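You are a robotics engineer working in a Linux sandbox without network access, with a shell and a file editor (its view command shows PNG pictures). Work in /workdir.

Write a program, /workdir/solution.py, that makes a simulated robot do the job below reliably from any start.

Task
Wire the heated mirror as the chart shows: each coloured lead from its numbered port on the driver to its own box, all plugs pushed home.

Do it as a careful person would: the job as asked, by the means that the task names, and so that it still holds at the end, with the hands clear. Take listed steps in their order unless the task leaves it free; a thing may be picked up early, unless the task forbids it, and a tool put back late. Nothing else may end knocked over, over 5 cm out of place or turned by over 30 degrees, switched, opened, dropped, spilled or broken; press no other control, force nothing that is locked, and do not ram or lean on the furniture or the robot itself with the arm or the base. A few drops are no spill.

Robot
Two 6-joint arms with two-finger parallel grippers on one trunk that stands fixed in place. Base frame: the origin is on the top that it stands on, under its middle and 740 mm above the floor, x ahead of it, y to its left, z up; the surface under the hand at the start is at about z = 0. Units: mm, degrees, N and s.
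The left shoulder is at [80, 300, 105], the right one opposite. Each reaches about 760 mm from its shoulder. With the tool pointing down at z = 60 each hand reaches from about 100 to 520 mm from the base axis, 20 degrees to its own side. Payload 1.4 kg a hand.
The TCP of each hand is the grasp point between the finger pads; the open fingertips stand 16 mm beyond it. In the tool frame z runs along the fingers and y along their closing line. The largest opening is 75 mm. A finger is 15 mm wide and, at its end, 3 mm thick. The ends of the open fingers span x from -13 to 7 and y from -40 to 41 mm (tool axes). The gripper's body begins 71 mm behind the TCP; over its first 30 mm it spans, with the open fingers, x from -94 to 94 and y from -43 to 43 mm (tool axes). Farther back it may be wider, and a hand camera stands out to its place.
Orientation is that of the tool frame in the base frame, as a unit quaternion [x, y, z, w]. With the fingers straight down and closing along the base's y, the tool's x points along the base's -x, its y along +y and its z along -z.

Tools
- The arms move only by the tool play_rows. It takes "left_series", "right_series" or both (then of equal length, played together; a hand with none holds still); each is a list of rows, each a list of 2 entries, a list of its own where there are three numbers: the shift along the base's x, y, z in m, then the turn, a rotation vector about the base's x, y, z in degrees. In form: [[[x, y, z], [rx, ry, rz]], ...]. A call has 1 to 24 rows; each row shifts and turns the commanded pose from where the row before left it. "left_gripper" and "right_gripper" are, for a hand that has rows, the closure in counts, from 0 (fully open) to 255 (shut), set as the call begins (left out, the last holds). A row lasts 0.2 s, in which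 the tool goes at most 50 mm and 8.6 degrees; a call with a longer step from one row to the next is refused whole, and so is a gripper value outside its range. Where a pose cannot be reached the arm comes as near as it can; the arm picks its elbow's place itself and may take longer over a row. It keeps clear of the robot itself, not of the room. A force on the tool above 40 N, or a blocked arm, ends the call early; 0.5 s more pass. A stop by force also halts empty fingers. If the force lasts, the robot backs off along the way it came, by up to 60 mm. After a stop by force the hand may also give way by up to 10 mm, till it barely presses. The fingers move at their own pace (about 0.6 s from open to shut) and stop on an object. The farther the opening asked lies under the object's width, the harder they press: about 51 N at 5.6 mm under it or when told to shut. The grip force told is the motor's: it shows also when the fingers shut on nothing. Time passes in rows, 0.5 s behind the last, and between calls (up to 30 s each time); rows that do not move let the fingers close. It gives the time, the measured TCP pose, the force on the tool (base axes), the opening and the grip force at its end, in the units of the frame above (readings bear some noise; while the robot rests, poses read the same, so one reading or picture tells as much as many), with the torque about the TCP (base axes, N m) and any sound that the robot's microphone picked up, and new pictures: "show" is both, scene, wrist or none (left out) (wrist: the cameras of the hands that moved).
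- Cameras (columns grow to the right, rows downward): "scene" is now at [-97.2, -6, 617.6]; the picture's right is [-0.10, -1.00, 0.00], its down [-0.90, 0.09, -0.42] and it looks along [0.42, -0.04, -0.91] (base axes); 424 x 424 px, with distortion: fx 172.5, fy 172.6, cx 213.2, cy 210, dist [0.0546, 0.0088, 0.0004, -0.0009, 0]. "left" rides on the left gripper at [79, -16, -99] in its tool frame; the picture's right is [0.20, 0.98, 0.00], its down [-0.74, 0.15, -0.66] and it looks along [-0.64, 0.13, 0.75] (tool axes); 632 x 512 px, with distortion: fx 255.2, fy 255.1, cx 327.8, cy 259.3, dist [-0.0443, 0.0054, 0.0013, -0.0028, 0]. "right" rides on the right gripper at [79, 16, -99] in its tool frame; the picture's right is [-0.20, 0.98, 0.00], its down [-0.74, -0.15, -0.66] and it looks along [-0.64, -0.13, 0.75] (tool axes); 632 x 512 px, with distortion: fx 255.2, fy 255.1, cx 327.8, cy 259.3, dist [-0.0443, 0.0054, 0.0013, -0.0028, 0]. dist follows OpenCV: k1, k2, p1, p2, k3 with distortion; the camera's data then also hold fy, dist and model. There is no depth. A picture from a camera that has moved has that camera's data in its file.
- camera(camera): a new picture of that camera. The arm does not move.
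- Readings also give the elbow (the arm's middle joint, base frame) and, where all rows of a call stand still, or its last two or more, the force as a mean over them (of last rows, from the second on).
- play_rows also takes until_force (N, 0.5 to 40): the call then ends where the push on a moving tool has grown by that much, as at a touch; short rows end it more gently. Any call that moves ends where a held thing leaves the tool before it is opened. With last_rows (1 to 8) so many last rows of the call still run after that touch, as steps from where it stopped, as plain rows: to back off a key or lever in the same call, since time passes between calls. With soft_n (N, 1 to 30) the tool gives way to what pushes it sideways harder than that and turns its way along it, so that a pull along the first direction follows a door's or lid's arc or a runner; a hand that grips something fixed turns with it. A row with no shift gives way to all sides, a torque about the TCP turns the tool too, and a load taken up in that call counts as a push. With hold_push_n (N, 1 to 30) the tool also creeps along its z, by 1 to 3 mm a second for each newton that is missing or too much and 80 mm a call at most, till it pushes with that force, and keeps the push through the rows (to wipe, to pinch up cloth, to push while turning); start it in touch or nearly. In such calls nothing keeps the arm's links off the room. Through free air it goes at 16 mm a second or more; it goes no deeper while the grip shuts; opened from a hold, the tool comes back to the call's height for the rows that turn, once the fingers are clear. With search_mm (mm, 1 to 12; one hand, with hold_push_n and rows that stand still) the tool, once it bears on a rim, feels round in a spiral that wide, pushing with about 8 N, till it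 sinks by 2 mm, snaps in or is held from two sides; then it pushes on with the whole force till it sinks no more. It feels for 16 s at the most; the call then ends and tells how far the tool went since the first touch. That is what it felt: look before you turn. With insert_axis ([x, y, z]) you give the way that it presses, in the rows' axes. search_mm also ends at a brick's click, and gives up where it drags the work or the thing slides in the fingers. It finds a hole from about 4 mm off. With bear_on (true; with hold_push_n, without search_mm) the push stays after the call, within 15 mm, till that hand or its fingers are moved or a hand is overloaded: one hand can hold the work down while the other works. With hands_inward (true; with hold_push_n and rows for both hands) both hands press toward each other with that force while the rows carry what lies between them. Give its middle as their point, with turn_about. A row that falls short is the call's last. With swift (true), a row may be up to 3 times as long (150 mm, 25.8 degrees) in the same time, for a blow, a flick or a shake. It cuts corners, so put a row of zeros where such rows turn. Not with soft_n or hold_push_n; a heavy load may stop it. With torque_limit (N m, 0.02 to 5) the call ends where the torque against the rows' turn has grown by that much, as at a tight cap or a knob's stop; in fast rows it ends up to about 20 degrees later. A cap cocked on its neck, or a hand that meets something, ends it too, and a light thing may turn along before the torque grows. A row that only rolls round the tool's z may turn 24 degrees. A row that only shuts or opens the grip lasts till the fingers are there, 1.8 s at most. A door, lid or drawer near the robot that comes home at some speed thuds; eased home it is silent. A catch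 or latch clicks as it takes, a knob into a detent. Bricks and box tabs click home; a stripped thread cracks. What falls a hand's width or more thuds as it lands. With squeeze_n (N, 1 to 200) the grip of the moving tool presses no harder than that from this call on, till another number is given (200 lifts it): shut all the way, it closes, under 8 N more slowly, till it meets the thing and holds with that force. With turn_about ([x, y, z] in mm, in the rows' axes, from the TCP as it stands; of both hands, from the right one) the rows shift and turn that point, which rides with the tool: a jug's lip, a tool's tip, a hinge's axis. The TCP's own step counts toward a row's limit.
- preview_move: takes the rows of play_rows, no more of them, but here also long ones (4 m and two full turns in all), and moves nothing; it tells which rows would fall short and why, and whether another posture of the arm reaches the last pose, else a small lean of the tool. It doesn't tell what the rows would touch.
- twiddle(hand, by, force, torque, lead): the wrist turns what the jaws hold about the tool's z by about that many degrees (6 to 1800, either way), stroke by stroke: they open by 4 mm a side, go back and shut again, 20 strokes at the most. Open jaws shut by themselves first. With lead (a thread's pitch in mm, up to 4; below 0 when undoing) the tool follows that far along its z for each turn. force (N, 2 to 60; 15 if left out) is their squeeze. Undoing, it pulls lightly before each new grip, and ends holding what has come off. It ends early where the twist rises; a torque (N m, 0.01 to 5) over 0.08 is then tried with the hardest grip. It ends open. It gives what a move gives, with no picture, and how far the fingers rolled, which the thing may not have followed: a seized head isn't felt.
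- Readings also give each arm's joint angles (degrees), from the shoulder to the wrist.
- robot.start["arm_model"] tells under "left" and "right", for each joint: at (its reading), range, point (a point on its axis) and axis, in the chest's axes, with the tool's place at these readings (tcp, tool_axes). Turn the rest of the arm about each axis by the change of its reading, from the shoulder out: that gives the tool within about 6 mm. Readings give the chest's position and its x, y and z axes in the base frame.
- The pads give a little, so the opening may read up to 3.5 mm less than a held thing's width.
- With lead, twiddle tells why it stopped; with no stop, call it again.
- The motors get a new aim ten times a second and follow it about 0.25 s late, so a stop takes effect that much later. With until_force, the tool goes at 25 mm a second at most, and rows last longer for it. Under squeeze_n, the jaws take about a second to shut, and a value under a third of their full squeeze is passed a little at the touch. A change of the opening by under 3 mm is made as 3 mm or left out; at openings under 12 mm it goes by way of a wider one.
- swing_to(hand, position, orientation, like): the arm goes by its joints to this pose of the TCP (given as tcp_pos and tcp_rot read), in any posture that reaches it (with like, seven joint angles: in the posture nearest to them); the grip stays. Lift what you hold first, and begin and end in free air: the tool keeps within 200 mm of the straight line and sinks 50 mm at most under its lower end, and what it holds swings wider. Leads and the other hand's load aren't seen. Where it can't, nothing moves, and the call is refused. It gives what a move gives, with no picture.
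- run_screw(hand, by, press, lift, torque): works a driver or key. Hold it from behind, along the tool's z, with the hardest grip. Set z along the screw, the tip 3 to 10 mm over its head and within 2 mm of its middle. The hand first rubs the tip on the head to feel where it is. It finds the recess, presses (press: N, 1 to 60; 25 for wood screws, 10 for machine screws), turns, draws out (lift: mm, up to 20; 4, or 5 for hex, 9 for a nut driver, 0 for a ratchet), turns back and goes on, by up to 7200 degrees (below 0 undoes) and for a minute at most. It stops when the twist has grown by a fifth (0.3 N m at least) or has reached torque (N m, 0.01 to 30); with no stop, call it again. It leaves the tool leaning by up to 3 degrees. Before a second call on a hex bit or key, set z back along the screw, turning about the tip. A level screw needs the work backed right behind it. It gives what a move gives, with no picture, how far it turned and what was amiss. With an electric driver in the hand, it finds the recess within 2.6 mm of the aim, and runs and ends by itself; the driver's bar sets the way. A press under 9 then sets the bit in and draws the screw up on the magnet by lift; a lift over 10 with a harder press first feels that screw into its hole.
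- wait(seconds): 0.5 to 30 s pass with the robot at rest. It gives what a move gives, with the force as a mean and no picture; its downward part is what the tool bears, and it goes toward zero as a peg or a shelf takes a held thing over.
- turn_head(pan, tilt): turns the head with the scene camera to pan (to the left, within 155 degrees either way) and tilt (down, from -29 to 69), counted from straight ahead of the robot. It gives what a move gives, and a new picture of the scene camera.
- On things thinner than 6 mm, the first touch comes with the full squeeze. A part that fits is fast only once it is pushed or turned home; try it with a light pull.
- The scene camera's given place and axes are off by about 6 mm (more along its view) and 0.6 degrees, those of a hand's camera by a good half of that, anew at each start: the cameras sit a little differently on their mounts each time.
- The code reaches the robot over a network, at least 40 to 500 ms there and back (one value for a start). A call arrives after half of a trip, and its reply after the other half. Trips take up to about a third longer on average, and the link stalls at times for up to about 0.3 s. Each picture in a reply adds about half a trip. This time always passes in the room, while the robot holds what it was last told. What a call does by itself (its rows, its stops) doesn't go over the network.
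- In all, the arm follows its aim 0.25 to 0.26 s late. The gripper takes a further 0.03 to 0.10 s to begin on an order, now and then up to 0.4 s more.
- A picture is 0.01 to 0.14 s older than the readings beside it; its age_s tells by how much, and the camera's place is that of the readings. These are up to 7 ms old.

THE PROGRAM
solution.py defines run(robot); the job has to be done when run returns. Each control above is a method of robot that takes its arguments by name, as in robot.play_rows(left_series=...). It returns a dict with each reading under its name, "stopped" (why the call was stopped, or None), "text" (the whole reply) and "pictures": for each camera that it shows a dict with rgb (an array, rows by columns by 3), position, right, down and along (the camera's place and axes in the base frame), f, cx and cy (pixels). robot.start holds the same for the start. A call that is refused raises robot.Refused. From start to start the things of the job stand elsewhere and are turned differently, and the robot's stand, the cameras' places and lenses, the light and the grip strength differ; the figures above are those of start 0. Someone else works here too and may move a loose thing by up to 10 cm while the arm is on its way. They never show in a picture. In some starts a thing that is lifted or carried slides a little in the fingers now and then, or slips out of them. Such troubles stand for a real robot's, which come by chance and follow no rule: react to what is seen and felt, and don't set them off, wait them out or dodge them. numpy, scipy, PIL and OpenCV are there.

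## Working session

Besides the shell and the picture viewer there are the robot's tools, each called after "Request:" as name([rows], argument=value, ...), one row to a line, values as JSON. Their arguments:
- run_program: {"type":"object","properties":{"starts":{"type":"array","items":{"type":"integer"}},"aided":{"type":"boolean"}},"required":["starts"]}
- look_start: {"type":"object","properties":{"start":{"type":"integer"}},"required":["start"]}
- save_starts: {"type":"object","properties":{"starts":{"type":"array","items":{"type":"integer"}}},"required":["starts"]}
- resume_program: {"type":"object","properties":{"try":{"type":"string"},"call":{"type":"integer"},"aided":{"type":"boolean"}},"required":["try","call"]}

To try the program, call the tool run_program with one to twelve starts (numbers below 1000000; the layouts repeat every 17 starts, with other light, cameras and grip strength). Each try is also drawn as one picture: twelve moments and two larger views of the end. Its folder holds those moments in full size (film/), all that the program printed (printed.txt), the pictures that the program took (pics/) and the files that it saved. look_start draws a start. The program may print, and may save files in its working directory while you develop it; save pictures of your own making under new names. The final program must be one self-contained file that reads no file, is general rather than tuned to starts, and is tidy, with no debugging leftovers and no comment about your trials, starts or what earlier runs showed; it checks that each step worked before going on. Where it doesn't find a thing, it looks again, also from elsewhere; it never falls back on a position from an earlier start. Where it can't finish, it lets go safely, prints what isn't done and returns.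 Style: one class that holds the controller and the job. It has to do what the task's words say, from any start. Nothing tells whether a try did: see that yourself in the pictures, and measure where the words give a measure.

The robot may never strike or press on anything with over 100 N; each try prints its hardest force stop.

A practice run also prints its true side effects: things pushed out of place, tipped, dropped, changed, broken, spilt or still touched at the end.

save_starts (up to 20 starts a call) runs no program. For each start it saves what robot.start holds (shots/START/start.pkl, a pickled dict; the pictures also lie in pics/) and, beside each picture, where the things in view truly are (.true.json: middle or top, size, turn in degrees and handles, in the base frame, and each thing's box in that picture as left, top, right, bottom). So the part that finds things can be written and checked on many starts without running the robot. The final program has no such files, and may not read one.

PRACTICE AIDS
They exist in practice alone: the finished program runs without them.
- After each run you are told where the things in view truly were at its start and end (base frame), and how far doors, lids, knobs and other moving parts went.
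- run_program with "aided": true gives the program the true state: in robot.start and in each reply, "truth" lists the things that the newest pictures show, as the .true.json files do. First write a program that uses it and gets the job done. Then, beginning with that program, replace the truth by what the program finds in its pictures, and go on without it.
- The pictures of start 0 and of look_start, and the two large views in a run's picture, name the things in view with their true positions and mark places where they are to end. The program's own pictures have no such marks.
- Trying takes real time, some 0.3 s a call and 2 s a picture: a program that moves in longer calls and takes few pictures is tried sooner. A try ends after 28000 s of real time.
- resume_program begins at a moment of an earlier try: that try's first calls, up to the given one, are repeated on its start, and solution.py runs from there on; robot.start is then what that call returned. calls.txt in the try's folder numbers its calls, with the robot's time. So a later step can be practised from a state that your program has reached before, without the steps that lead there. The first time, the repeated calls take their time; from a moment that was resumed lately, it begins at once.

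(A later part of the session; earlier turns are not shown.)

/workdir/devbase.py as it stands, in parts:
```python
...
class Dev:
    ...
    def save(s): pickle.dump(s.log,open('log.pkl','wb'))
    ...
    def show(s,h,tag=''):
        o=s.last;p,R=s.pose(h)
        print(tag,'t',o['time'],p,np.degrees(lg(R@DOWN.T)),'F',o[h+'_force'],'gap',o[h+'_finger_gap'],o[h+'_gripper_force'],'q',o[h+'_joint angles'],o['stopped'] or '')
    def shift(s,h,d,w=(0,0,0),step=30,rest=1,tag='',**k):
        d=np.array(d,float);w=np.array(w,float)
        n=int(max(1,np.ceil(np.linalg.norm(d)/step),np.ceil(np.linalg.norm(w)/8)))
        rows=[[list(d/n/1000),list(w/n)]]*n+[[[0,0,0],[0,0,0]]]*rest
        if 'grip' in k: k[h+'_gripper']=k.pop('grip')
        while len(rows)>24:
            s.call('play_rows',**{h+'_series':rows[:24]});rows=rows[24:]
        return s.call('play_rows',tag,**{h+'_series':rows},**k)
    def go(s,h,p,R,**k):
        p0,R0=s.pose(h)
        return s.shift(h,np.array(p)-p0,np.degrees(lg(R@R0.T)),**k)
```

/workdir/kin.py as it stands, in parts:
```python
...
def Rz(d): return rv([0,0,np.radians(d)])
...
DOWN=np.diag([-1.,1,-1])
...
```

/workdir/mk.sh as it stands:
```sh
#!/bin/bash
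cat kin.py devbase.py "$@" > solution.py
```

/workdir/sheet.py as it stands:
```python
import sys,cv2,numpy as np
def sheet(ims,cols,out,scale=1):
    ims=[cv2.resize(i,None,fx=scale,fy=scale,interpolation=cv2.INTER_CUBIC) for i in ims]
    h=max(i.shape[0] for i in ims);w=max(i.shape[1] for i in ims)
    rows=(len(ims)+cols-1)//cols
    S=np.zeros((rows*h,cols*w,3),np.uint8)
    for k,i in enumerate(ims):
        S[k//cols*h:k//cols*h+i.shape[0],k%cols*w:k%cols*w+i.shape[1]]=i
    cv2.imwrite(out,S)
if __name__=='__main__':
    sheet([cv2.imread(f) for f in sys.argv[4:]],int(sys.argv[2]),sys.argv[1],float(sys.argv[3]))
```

View /workdir/v/a.png

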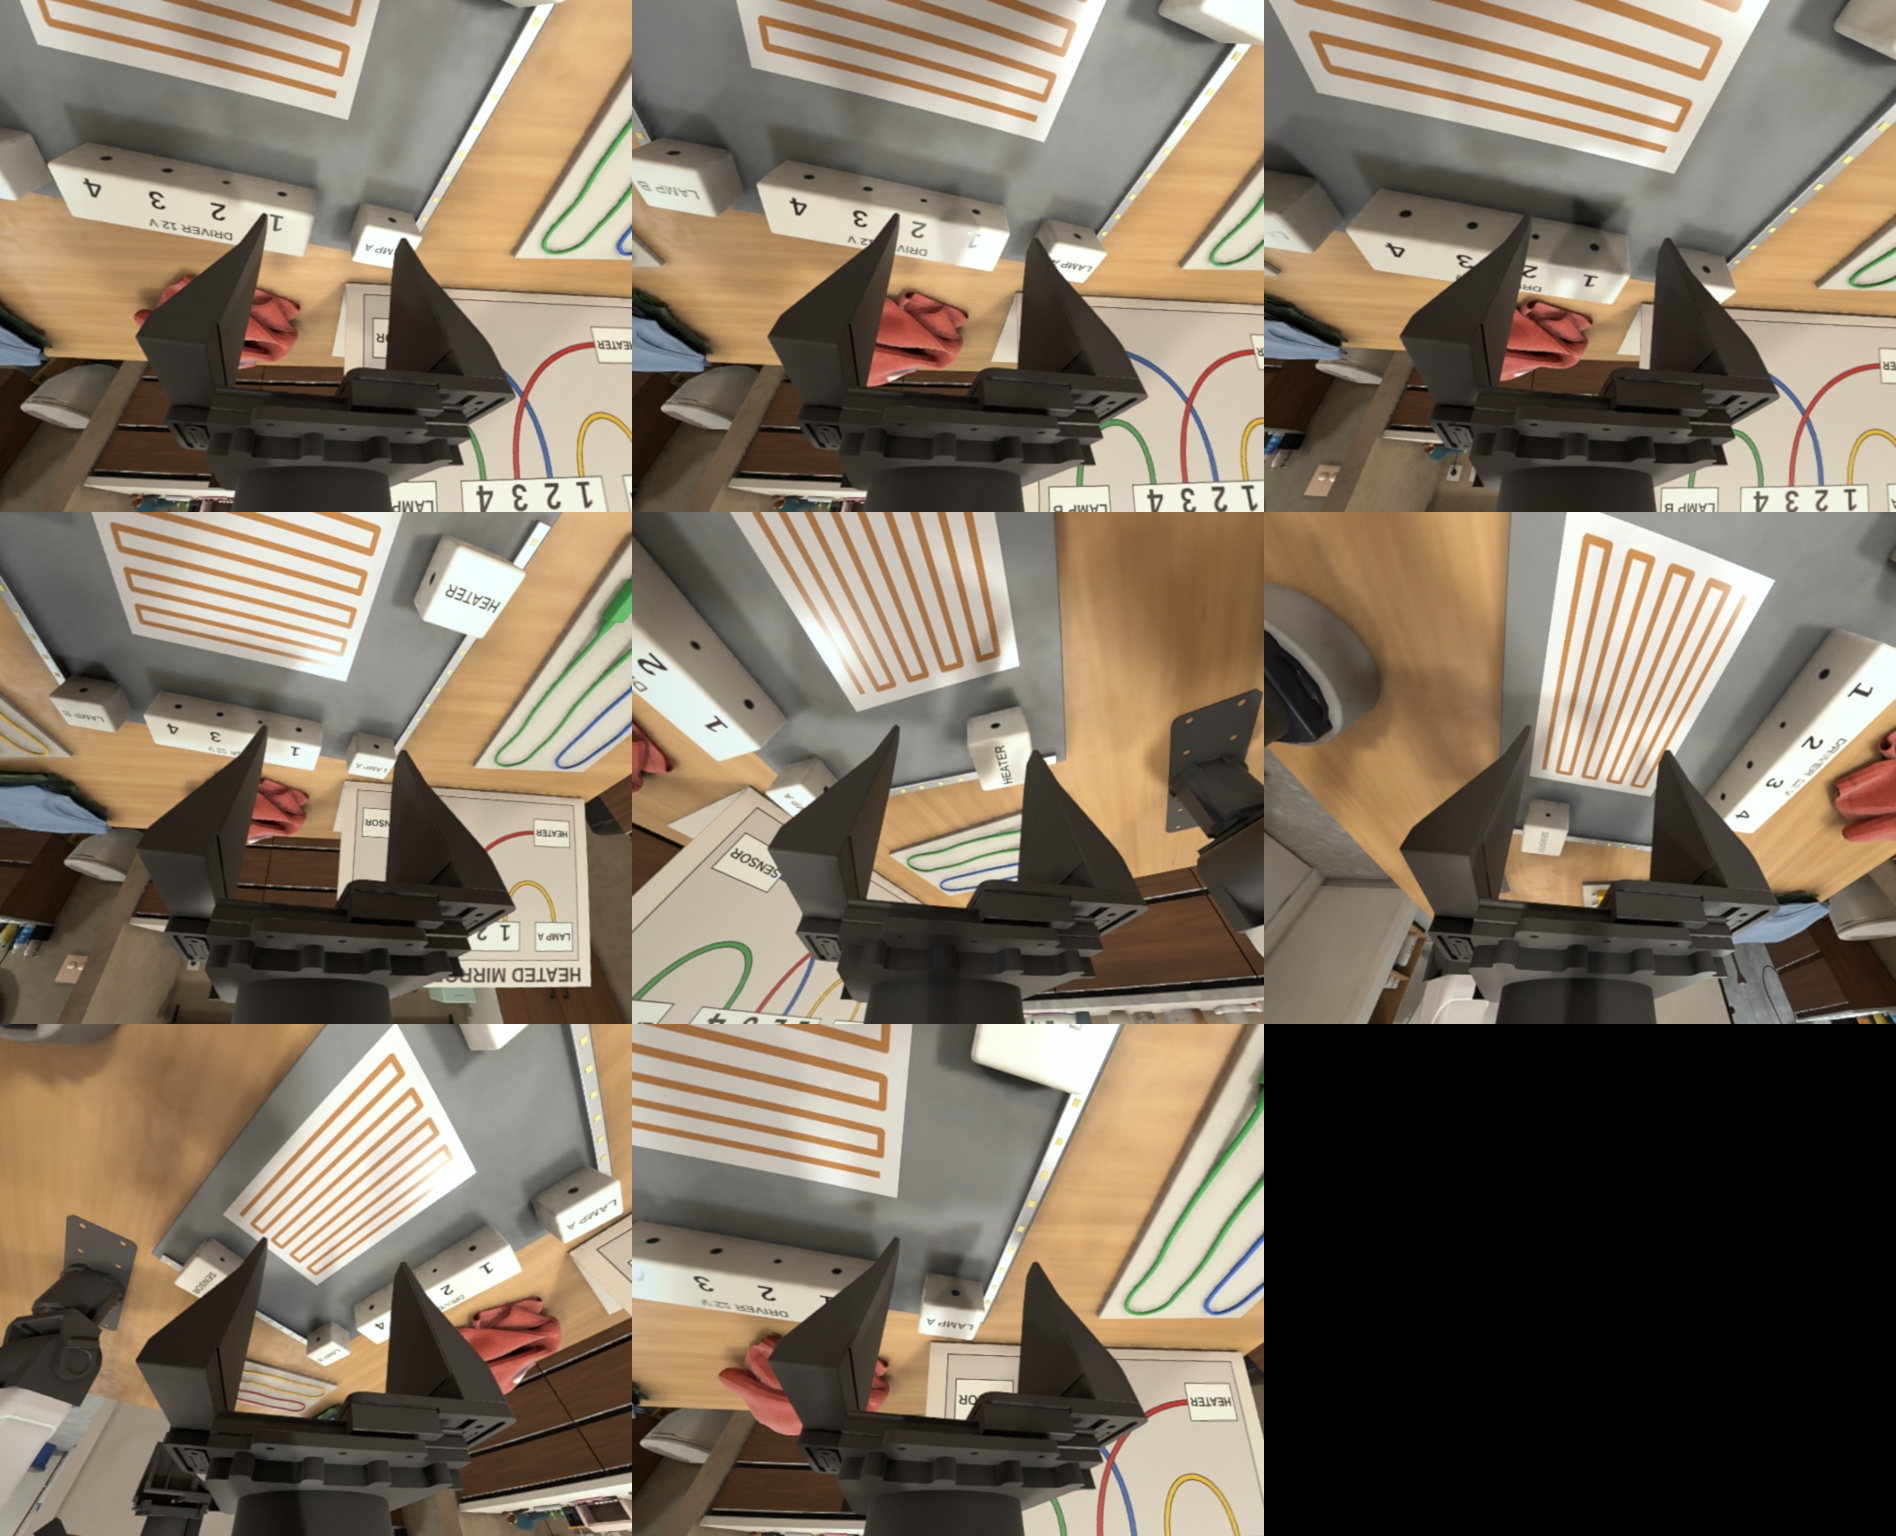

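```bash
cd /workdir; python3 sheet.py v/a.png 3 1 $(ls runs/003_start0/pics/*_right.png | sed -n 2,10p)
cat > e2.py <<'E'
def plugs(o,c): return [t for t in o['truth'] if t['name']==c+' plug']
def run(robot):
    s=Dev(robot)
    M=[t for t in robot.start['truth'] if t['name']=='heated mirror'][0]
    c=np.array(M['centre'],float);c[2]=0;Q=Rz(M['yaw']+90)
    h='left'
    P=plugs(robot.start,'green')[1];print(P)
    p=np.array(P['centre'],float);R=Rz(P['yaw']+90)@DOWN
    s.go(h,p+[30,0,70],R,show='wrist',tag='v',grip=140);s.show(h)
    s.go(h,p+[8,0,35],R,show='wrist',tag='v');s.show(h)
    s.go(h,p+[8,0,20],R,show='wrist',tag='v');s.show(h)
    for i in range(3):
        s.shift(h,[0,0,-4],show='wrist');s.show(h)
    s.shift(h,[0,0,0],rest=4,grip=255,show='wrist');s.show(h)
    s.shift(h,[0,0,60],show='both');s.show(h);print(plugs(s.last,'green'))
    p1=c+Q@[-20,60,80]
    s.go(h,p1,Rz(-140)@DOWN,show='both');s.show(h);print(plugs(s.last,'green'))
    s.shift(h,[0,0,-45],show='wrist');s.show(h);print(plugs(s.last,'green'))
    s.shift(h,[0,0,-20],step=4,until_force=5,show='wrist');s.show(h);print(plugs(s.last,'green'))
    s.shift(h,[0,0,0],rest=3,grip=150,show='wrist');s.show(h);print(plugs(s.last,'green'))
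    s.shift(h,[0,0,60],show='both');s.show(h);print(plugs(s.last,'green'))
    s.save()
E
./mk.sh e2.py
```

```text
(no output)
```

View /workdir/v/a.png

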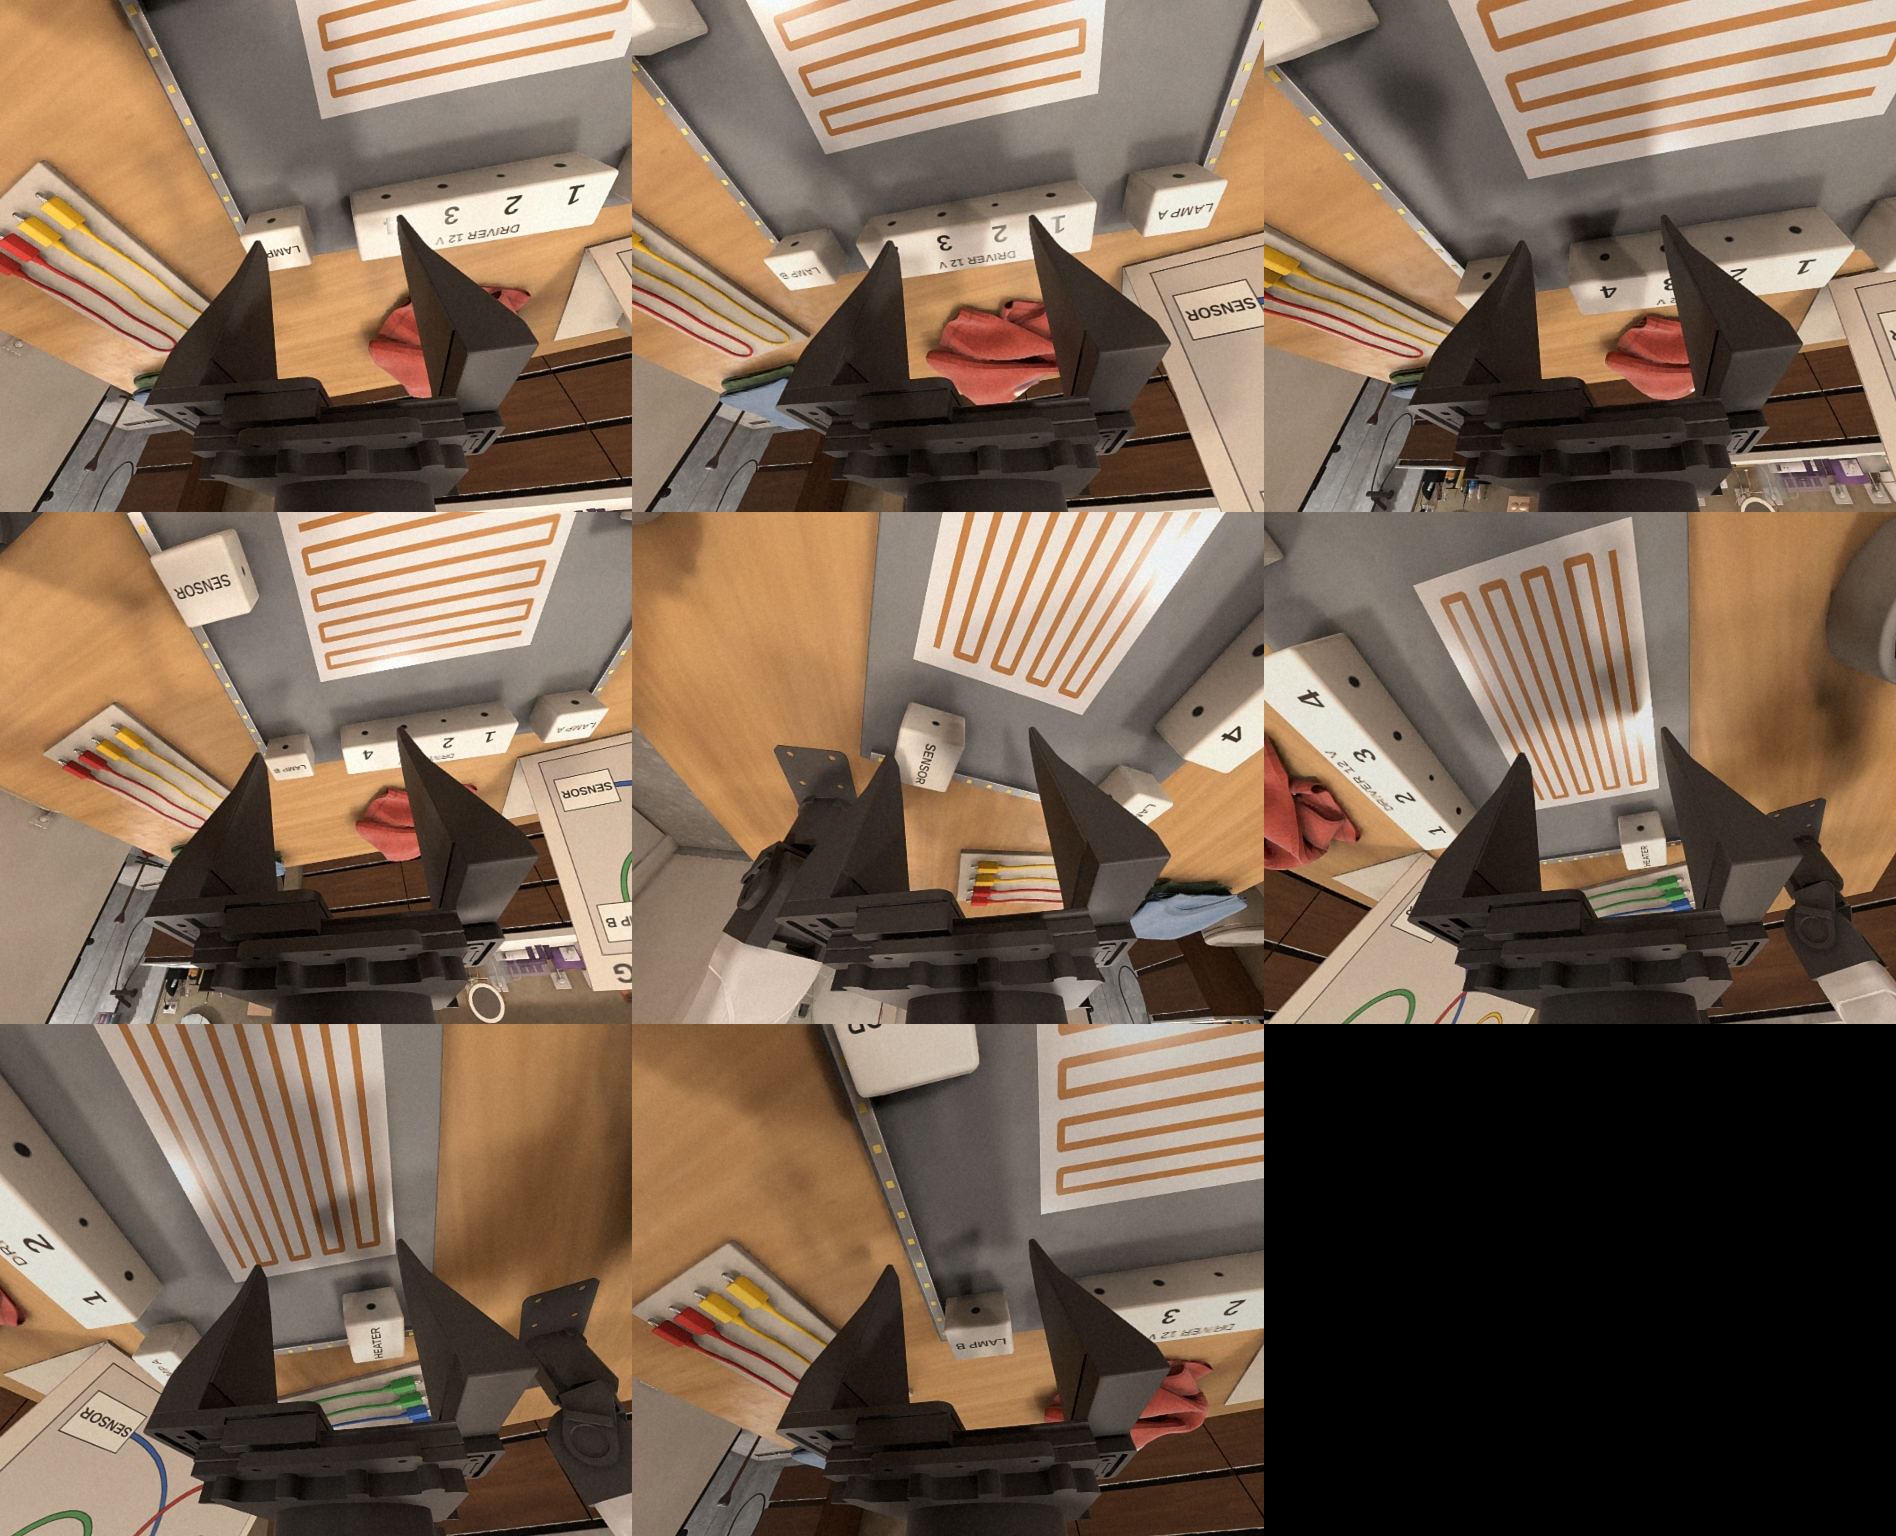

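Request:
run_program(starts=[0], aided=true)

```text
start 0: the program ran to its end; ended at 25 s after 13 calls; force stops 0; side effects: none; picture: runs/004_start0/film.png
truly, at the start (base frame, mm): yellow lead middle [384.0, -384.0, 11.0]; yellow plug middle [262.0, -372.0, 15.0], turned -86.0 degrees; yellow plug middle [265.0, -414.0, 15.0], turned -86.0 degrees; blue lead middle [352.0, 390.0, 11.0]; blue plug middle [230.0, 365.0, 15.0], turned -88.0 degrees; red lead middle [390.0, -468.0, 11.0]; red plug middle [268.0, -456.0, 15.0], turned -86.0 degrees; red plug middle [271.0, -498.0, 15.0], turned -86.0 degrees; green lead middle [355.0, 306.0, 11.0]; green plug middle [234.0, 323.0, 15.0], turned -88.0 degrees; green plug middle [235.0, 281.0, 15.0], turned -88.0 degrees; lead board middle [324.0, 347.0, 4.0], turned -88.0 degrees; cable board middle [357.0, -429.0, 4.0], turned -86.0 degrees; wiring chart middle [612.0, 290.0, 133.0], turned -92.0 degrees; heated mirror middle [288.0, -26.0, 27.0], turned -101.0 degrees; folded green t-shirt middle [615.0, -499.0, 10.0], turned -1.0 degrees
truly, at the end (base frame, mm): yellow lead middle [384.0, -384.0, 11.0]; yellow plug middle [262.0, -372.0, 15.0], turned -86.0 degrees; yellow plug middle [265.0, -414.0, 15.0], turned -86.0 degrees; blue lead middle [352.0, 390.0, 11.0]; blue plug middle [230.0, 365.0, 15.0], turned -88.0 degrees; red lead middle [390.0, -468.0, 11.0]; red plug middle [268.0, -456.0, 15.0], turned -86.0 degrees; red plug middle [271.0, -498.0, 15.0], turned -86.0 degrees; green lead middle [338.0, 151.0, 15.0]; green plug middle [238.0, 302.0, 15.0], turned -146.0 degrees; green plug middle [277.0, 58.0, 20.0], turned -137.0 degrees; heated mirror middle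 [288.0, -26.0, 27.0], turned -101.0 degrees; cable board middle [357.0, -429.0, 4.0], turned -86.0 degrees; lead board middle [324.0, 347.0, 4.0], turned -88.0 degrees; small red t-shirt middle [612.0, -90.0, 22.0], its own corners (two of the hem, then the upper outer ends) [[561.0, -113.0, 3.0], [616.0, -84.0, 2.0], [644.0, -152.0, 1.0], [568.0, 25.0, 2.0]], the middle of its top edge [657.0, -55.0, 2.0], 22% lying open; folded green t-shirt middle [615.0, -499.0, 10.0], turned -1.0 degrees
.0, 123.1, 65.4, 89.5, 6.8] 
[{'name': 'green plug', 'centre': [234.0, 323.0, 15.0], 'size': [13.0, 13.0, 48.0], 'yaw': -88.0, 'tilt': 90, 'foot_top_z': [8.0, 21.0]}, {'name': 'green plug', 'centre': [235.0, 278.0, 69.0], 'size': [13.0, 13.0, 48.0], 'yaw': -87.0, 'tilt': 90, 'foot_top_z': [63.0, 76.0]}]
 t 17.4 [280.2  40.5  82.7] [   0.3   -0.7 -139.4] F [-0.8, 0.5, -1.1] gap 12.0 51.0 q [57.1, 15.6, 0.0, 96.4, 67.3, 90.1, -82.3] 
[{'name': 'green plug', 'centre': [239.0, 303.0, 15.0], 'size': [13.0, 13.0, 48.0], 'yaw': -157.0, 'tilt': 90, 'foot_top_z': [8.0, 21.0]}, {'name': 'green plug', 'centre': [285.0, 47.0, 74.0], 'size': [13.0, 13.0, 48.0], 'yaw': 132.0, 'tilt': 93, 'foot_top_z': [66.0, 82.0]}]
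 t 19.1 [279.1  39.9  38.8] [   0.3   -0.9 -139.6] F [-0.9, 1.1, 0.2] gap 12.0 50.3 q [57.3, 17.7, 0.0, 103.9, 57.7, 90.1, -82.4] 
[{'name': 'green plug', 'centre': [239.0, 303.0, 15.0], 'size': [13.0, 13.0, 48.0], 'yaw': -158.0, 'tilt': 90, 'foot_top_z': [8.0, 21.0]}, {'name': 'green plug', 'centre': [285.0, 47.0, 30.0], 'size': [13.0, 13.0, 48.0], 'yaw': 132.0, 'tilt': 93, 'foot_top_z': [22.0, 38.0]}]
 t 21.0 [278.7  40.7  28.3] [   0.1   -0.4 -139.8] F [-0.5, 1.3, 0.7] gap 12.0 50.8 q [57.3, 18.5, 0.0, 105.4, 55.8, 90.1, -82.5] stopped in row 5 (left hand): the force on the tool changed by as much as was asked; the commanded pose now lies on the row's line, as far along as the tool got
[{'name': 'green plug', 'centre': [239.0, 303.0, 15.0], 'size': [13.0, 13.0, 48.0], 'yaw': -158.0, 'tilt': 90, 'foot_top_z': [8.0, 21.0]}, {'name': 'green plug', 'centre': [284.0, 47.0, 19.0], 'size': [13.0, 13.0, 48.0], 'yaw': 132.0, 'tilt': 93, 'foot_top_z': [12.0, 27.0]}]
 t 22.9 [279.2  40.3  28.2] [   0.1   -0.4 -139.8] F [-0.9, 1.1, -0.9] gap 31.0 0.0 q [57.2, 18.6, 0.0, 105.3, 55.7, 90.1, -82.5] 
[{'name': 'green plug', 'centre': [239.0, 303.0, 15.0], 'size': [13.0, 13.0, 48.0], 'yaw': -157.0, 'tilt': 90, 'foot_top_z': [8.0, 21.0]}, {'name': 'green plug', 'centre': [280.0, 54.0, 20.0], 'size': [13.0, 13.0, 48.0], 'yaw': 170.0, 'tilt': 90, 'foot_top_z': [12.0, 28.0]}]
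 t 24.5 [280.7  40.1  87.4] [   0.1   -0.1 -139.8] F [0.1, -0.1, -0.2] gap 31.0 0.1 q [57.1, 16.0, 0.0, 94.9, 69.0, 90.1, -82.8] 
[{'name': 'green plug', 'centre': [238.0, 302.0, 15.0], 'size': [13.0, 13.0, 48.0], 'yaw': -146.0, 'tilt': 90, 'foot_top_z': [8.0, 21.0]}, {'name': 'green plug', 'centre': [277.0, 58.0, 20.0], 'size': [13.0, 13.0, 48.0], 'yaw': -137.0, 'tilt': 90, 'foot_top_z': [12.0, 28.0]}]
```

```bash
cd /workdir; head -9 runs/004_start0/printed.txt | cut -c1-200; ls runs/004_start0/pics/*.png | wc -l; python3 - <<'E'
import cv2,glob
from sheet import sheet
f=sorted(glob.glob('runs/004_start0/pics/*_left.png'))[1:]
print(f)
ims=[cv2.imread(x) for x in f]
sheet([i[100:400,170:490] for i in ims[1:7]]+[i[100:400,170:490] for i in ims[7:13]],4,'v/a.png',1.5)
E
```

```text
{'name': 'green plug', 'centre': [235.0, 281.0, 15.0], 'size': [13.0, 13.0, 48.0], 'yaw': -88.0, 'tilt': 90, 'foot_top_z': [8.0, 21.0]}
 t 1.9 [265.6 283.4  87.5] [-0.2  0.   1.9] F [6.6, 0.5, 1.6] gap 33.4 0.1 q [3.3, -4.1, 0.0, 117.1, 67.0, 89.8, 5.2] 
 t 3.4 [241.2 279.6  49.9] [0.1 0.1 1.8] F [2.2, -0.3, 0.1] gap 33.4 0.2 q [4.9, -7.4, 0.0, 128.8, 58.7, 90.1, 6.7] 
 t 4.7 [243.1 280.6  34.4] [0.1 0.  2.2] F [0.1, 0.6, 0.1] gap 33.4 0.1 q [4.5, -5.9, 0.0, 131.2, 54.6, 90.1, 6.7] 
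 t 6.1 [242.4 280.4  28.8] [ 0.1 -0.1  2.1] F [-3.3, 2.3, -0.1] gap 33.4 0.0 q [4.6, -5.5, 0.0, 132.3, 53.2, 90.1, 6.7] 
 t 7.4 [243.  280.8  25.8] [ 0.1 -0.2  2.2] F [-0.6, 0.3, 0.3] gap 33.4 0.1 q [4.4, -5.2, 0.0, 132.7, 52.3, 90.1, 6.7] 
 t 8.7 [243.6 280.2  24.3] [ 0.1 -0.2  2.1] F [-0.1, 0.1, 7.1] gap 33.4 0.1 q [4.6, -4.9, 0.0, 132.9, 51.9, 90.1, 6.7] 
 t 11.0 [243.8 279.   24.4] [-0.5 -0.3  2.3] F [0.4, -0.1, 4.1] gap 12.2 51.0 q [4.5, -5.0, 0.0, 132.9, 51.7, 89.5, 6.8] 
 t 12.6 [243.7 278.5  78.9] [-0.5 -0.1  2.2] F [0.5, 0.5, -1.1] gap 12.2 50.7 q [4.6, -8.7, 0.0, 123.1, 65.4, 89.5, 6.8] 
19
['runs/004_start0/pics/001_left.png', 'runs/004_start0/pics/002_left.png', 'runs/004_start0/pics/003_left.png', 'runs/004_start0/pics/004_left.png', 'runs/004_start0/pics/006_left.png', 'runs/004_start0/pics/007_left.png', 'runs/004_start0/pics/008_left.png', 'runs/004_start0/pics/009_left.png', 'runs/004_start0/pics/010_left.png', 'runs/004_start0/pics/011_left.png', 'runs/004_start0/pics/012_left.png', 'runs/004_start0/pics/013_left.png', 'runs/004_start0/pics/015_left.png']
```

View /workdir/v/a.png

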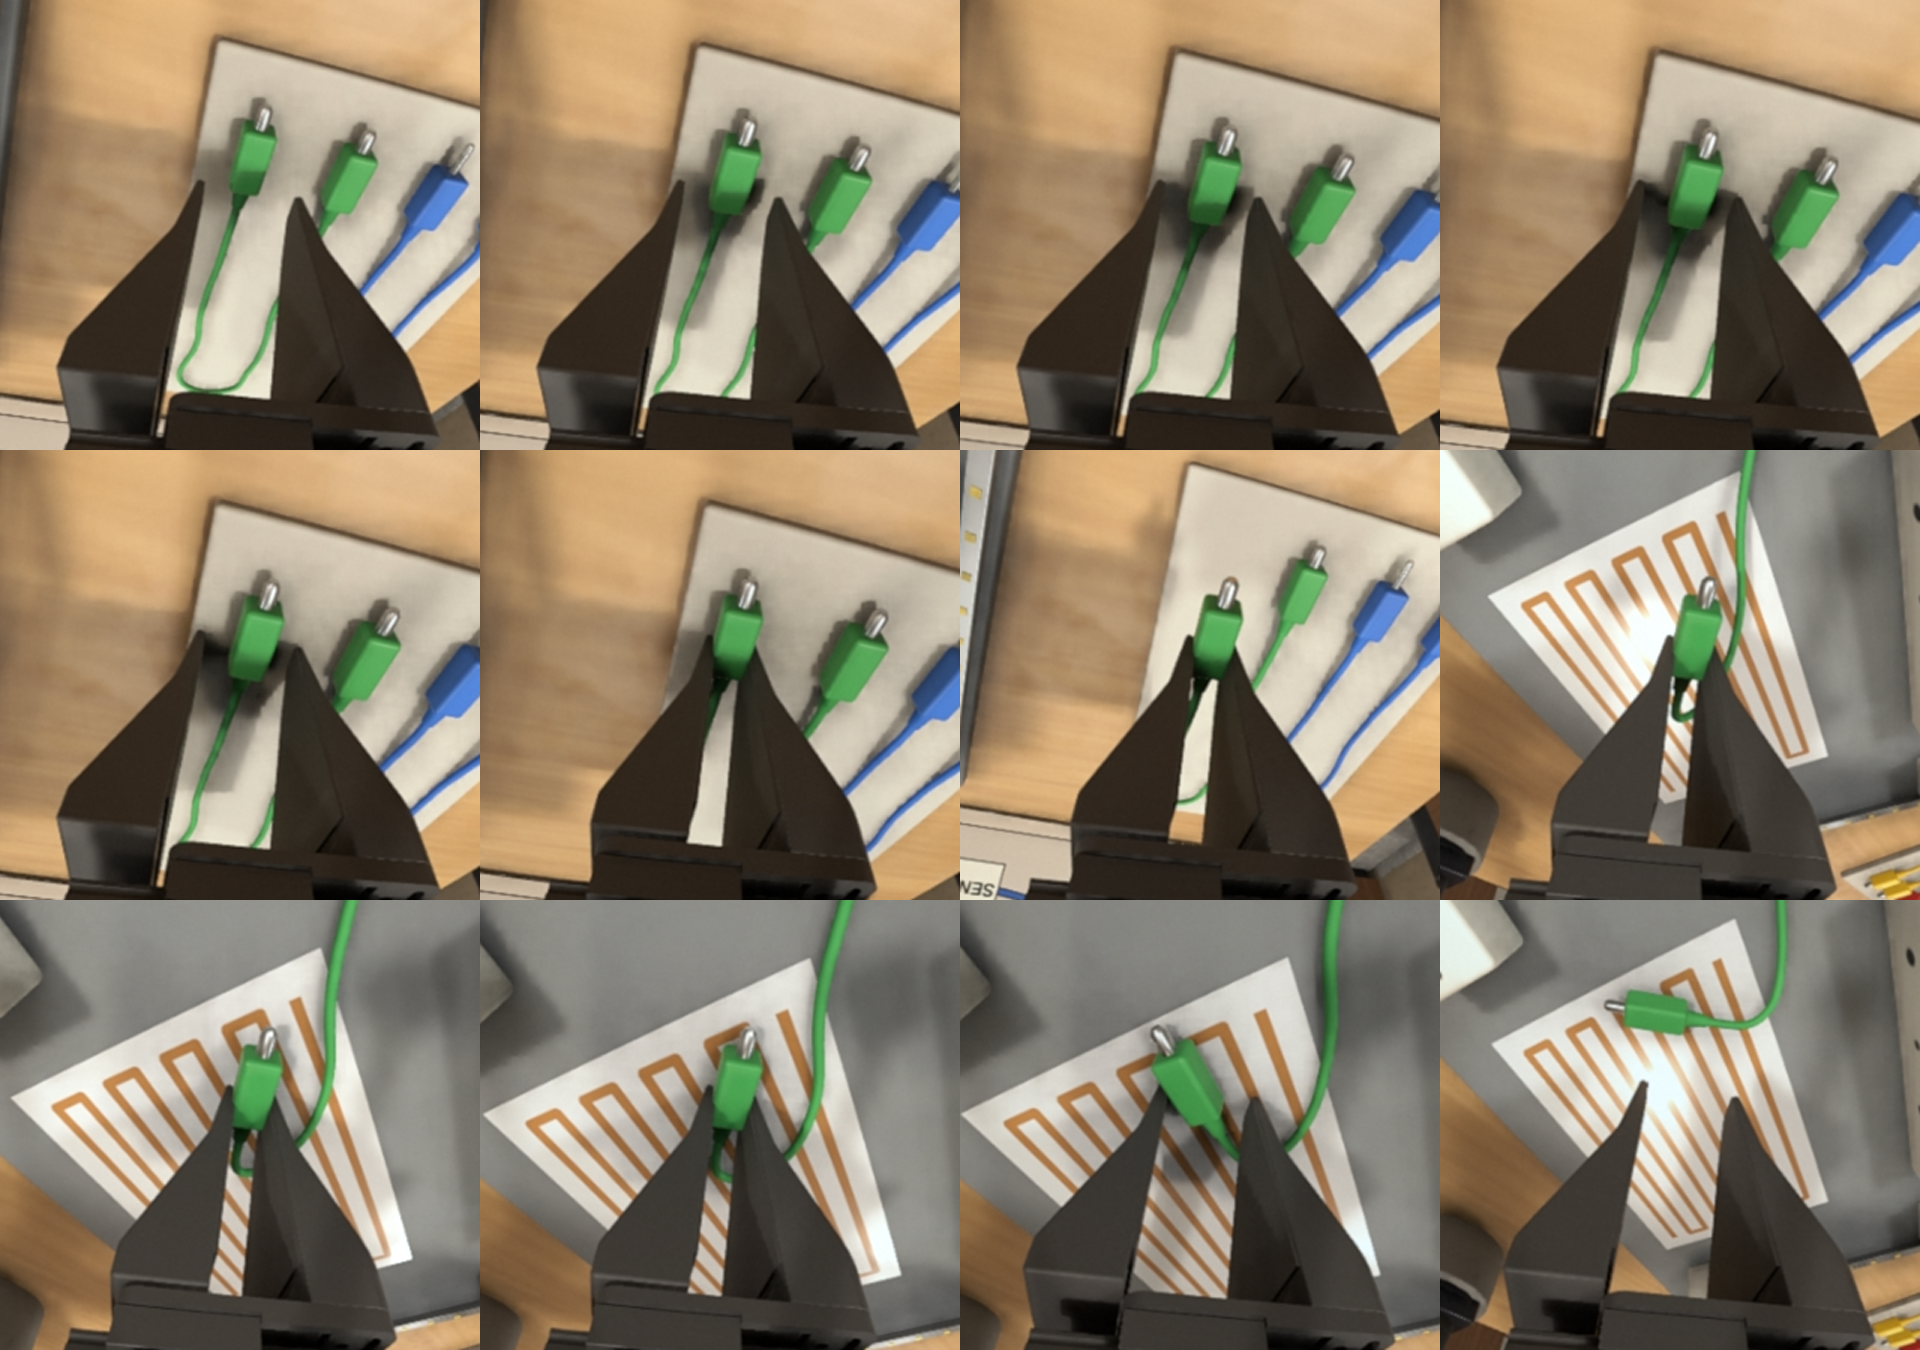

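View /workdir/runs/004_start0/film.png

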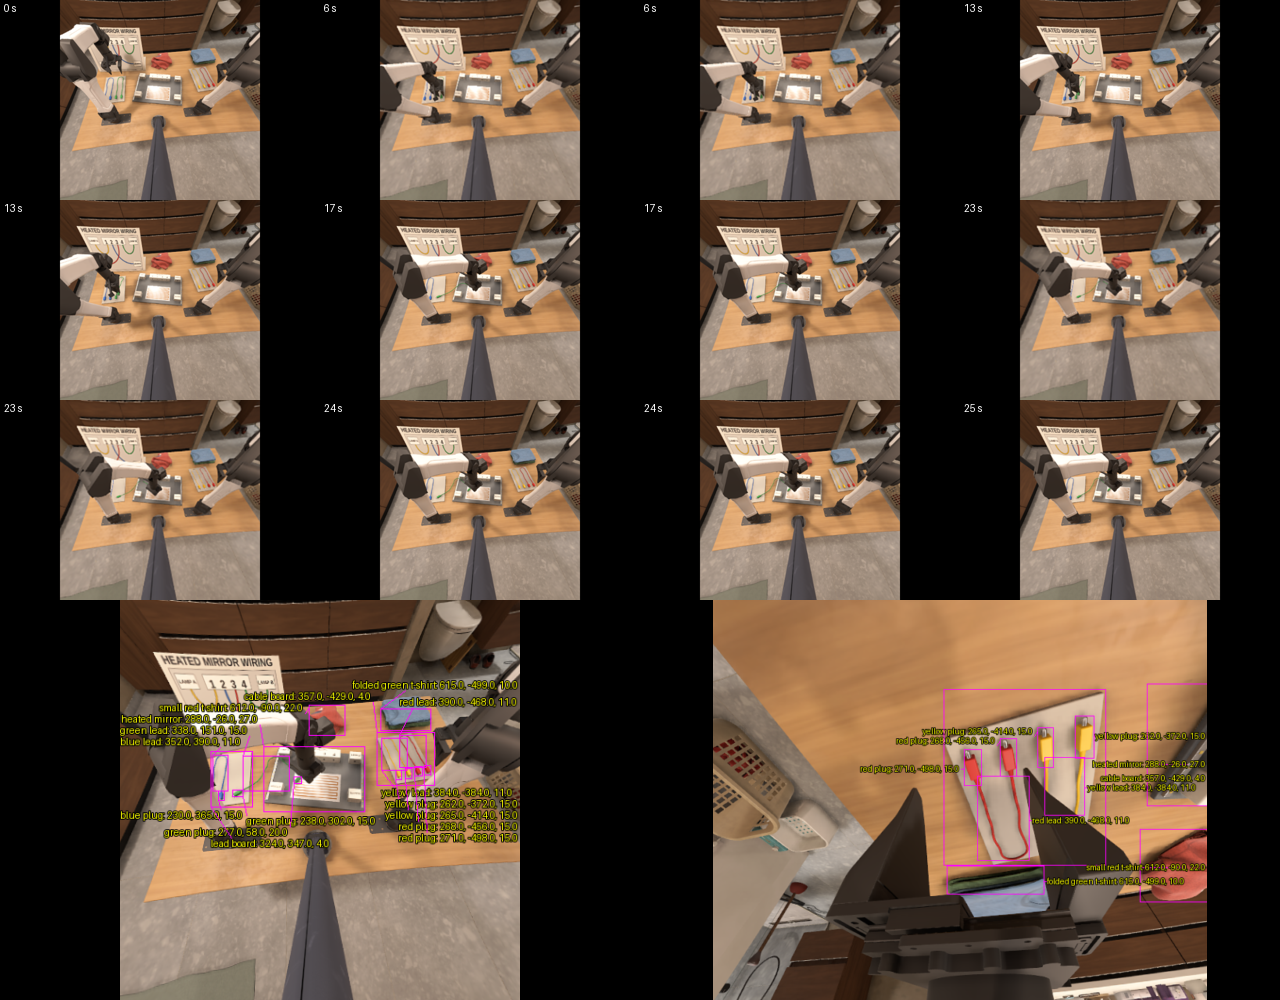

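```bash
cd /workdir
cat > cam.py <<'E'
import numpy as np,cv2
class Cam:
    def __init__(s,p):
        s.rgb=p['rgb']; s.f=np.array([p['f'],p.get('fy',p['f'])]); s.c=np.array([p['cx'],p['cy']]); s.d=np.array(p['dist'])
        R=np.array([p['right'],p['down'],p['along']]).T; u,_,v=np.linalg.svd(R); s.R=u@v; s.t=np.array(p['position'],float)
    def pix(s,X):
        z=np.maximum(X[...,2],1e-3);x=X[...,0]/z;y=X[...,1]/z;r=np.minimum(x*x+y*y,4);k1,k2,p1,p2,k3=s.d
        g=1+r*(k1+r*(k2+r*k3))
        return np.stack([x*g+2*p1*x*y+p2*(r+2*x*x),y*g+p1*(r+2*y*y)+2*p2*x*y],-1)*s.f+s.c
    def proj(s,P,R=None,t=None):
        return s.pix((P-(s.t if t is None else t))@(s.R if R is None else R))
    def ray(s,uv):
        K=np.array([[s.f[0],0,s.c[0]],[0,s.f[1],s.c[1]],[0,0,1]])
        n=cv2.undistortPoints(np.array(uv,float).reshape(-1,1,2),K,s.d).reshape(-1,2)
        return np.c_[n,np.ones(len(n))]
E
python3 - <<'E'
import pickle,numpy as np,cv2
from kin import *;from cam import *
from sheet import sheet
L=pickle.load(open('runs/003_start0/log.pkl','rb'))
V=[Cam(p) for n,t,k,o in L for c,p in o.get('pictures',{}).items()]
print(len(V))
c=np.array([288,-26,0.]);Q=Rz(-11)
ims=[]
for i,z in [(6,12),(13,12),(3,54),(11,54)]:
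    xs=np.arange(160,-160,-.5);ys=np.arange(220,-220,-.5)
    Y,X=np.meshgrid(ys,xs);P=np.stack([X,Y,0*X+z],-1)@Q.T+c
    uv=V[i].proj(P).astype(np.float32)
    im=cv2.remap(V[i].rgb[...,::-1].copy(),uv[...,0],uv[...,1],cv2.INTER_CUBIC)
    for x in range(-150,151,50): cv2.line(im,(0,int((160-x)*2)),(879,int((160-x)*2)),(255,0,0),1);cv2.putText(im,str(x),(0,int((160-x)*2)),0,.5,(255,0,255),1)
    for y in range(-200,201,50): cv2.line(im,(int((220-y)*2),0),(int((220-y)*2),639),(255,0,0),1);cv2.putText(im,str(y),(int((220-y)*2),12),0,.5,(255,0,255),1)
    ims.append(im)
sheet(ims,2,'v/a.png')
E
```

```text
16
```

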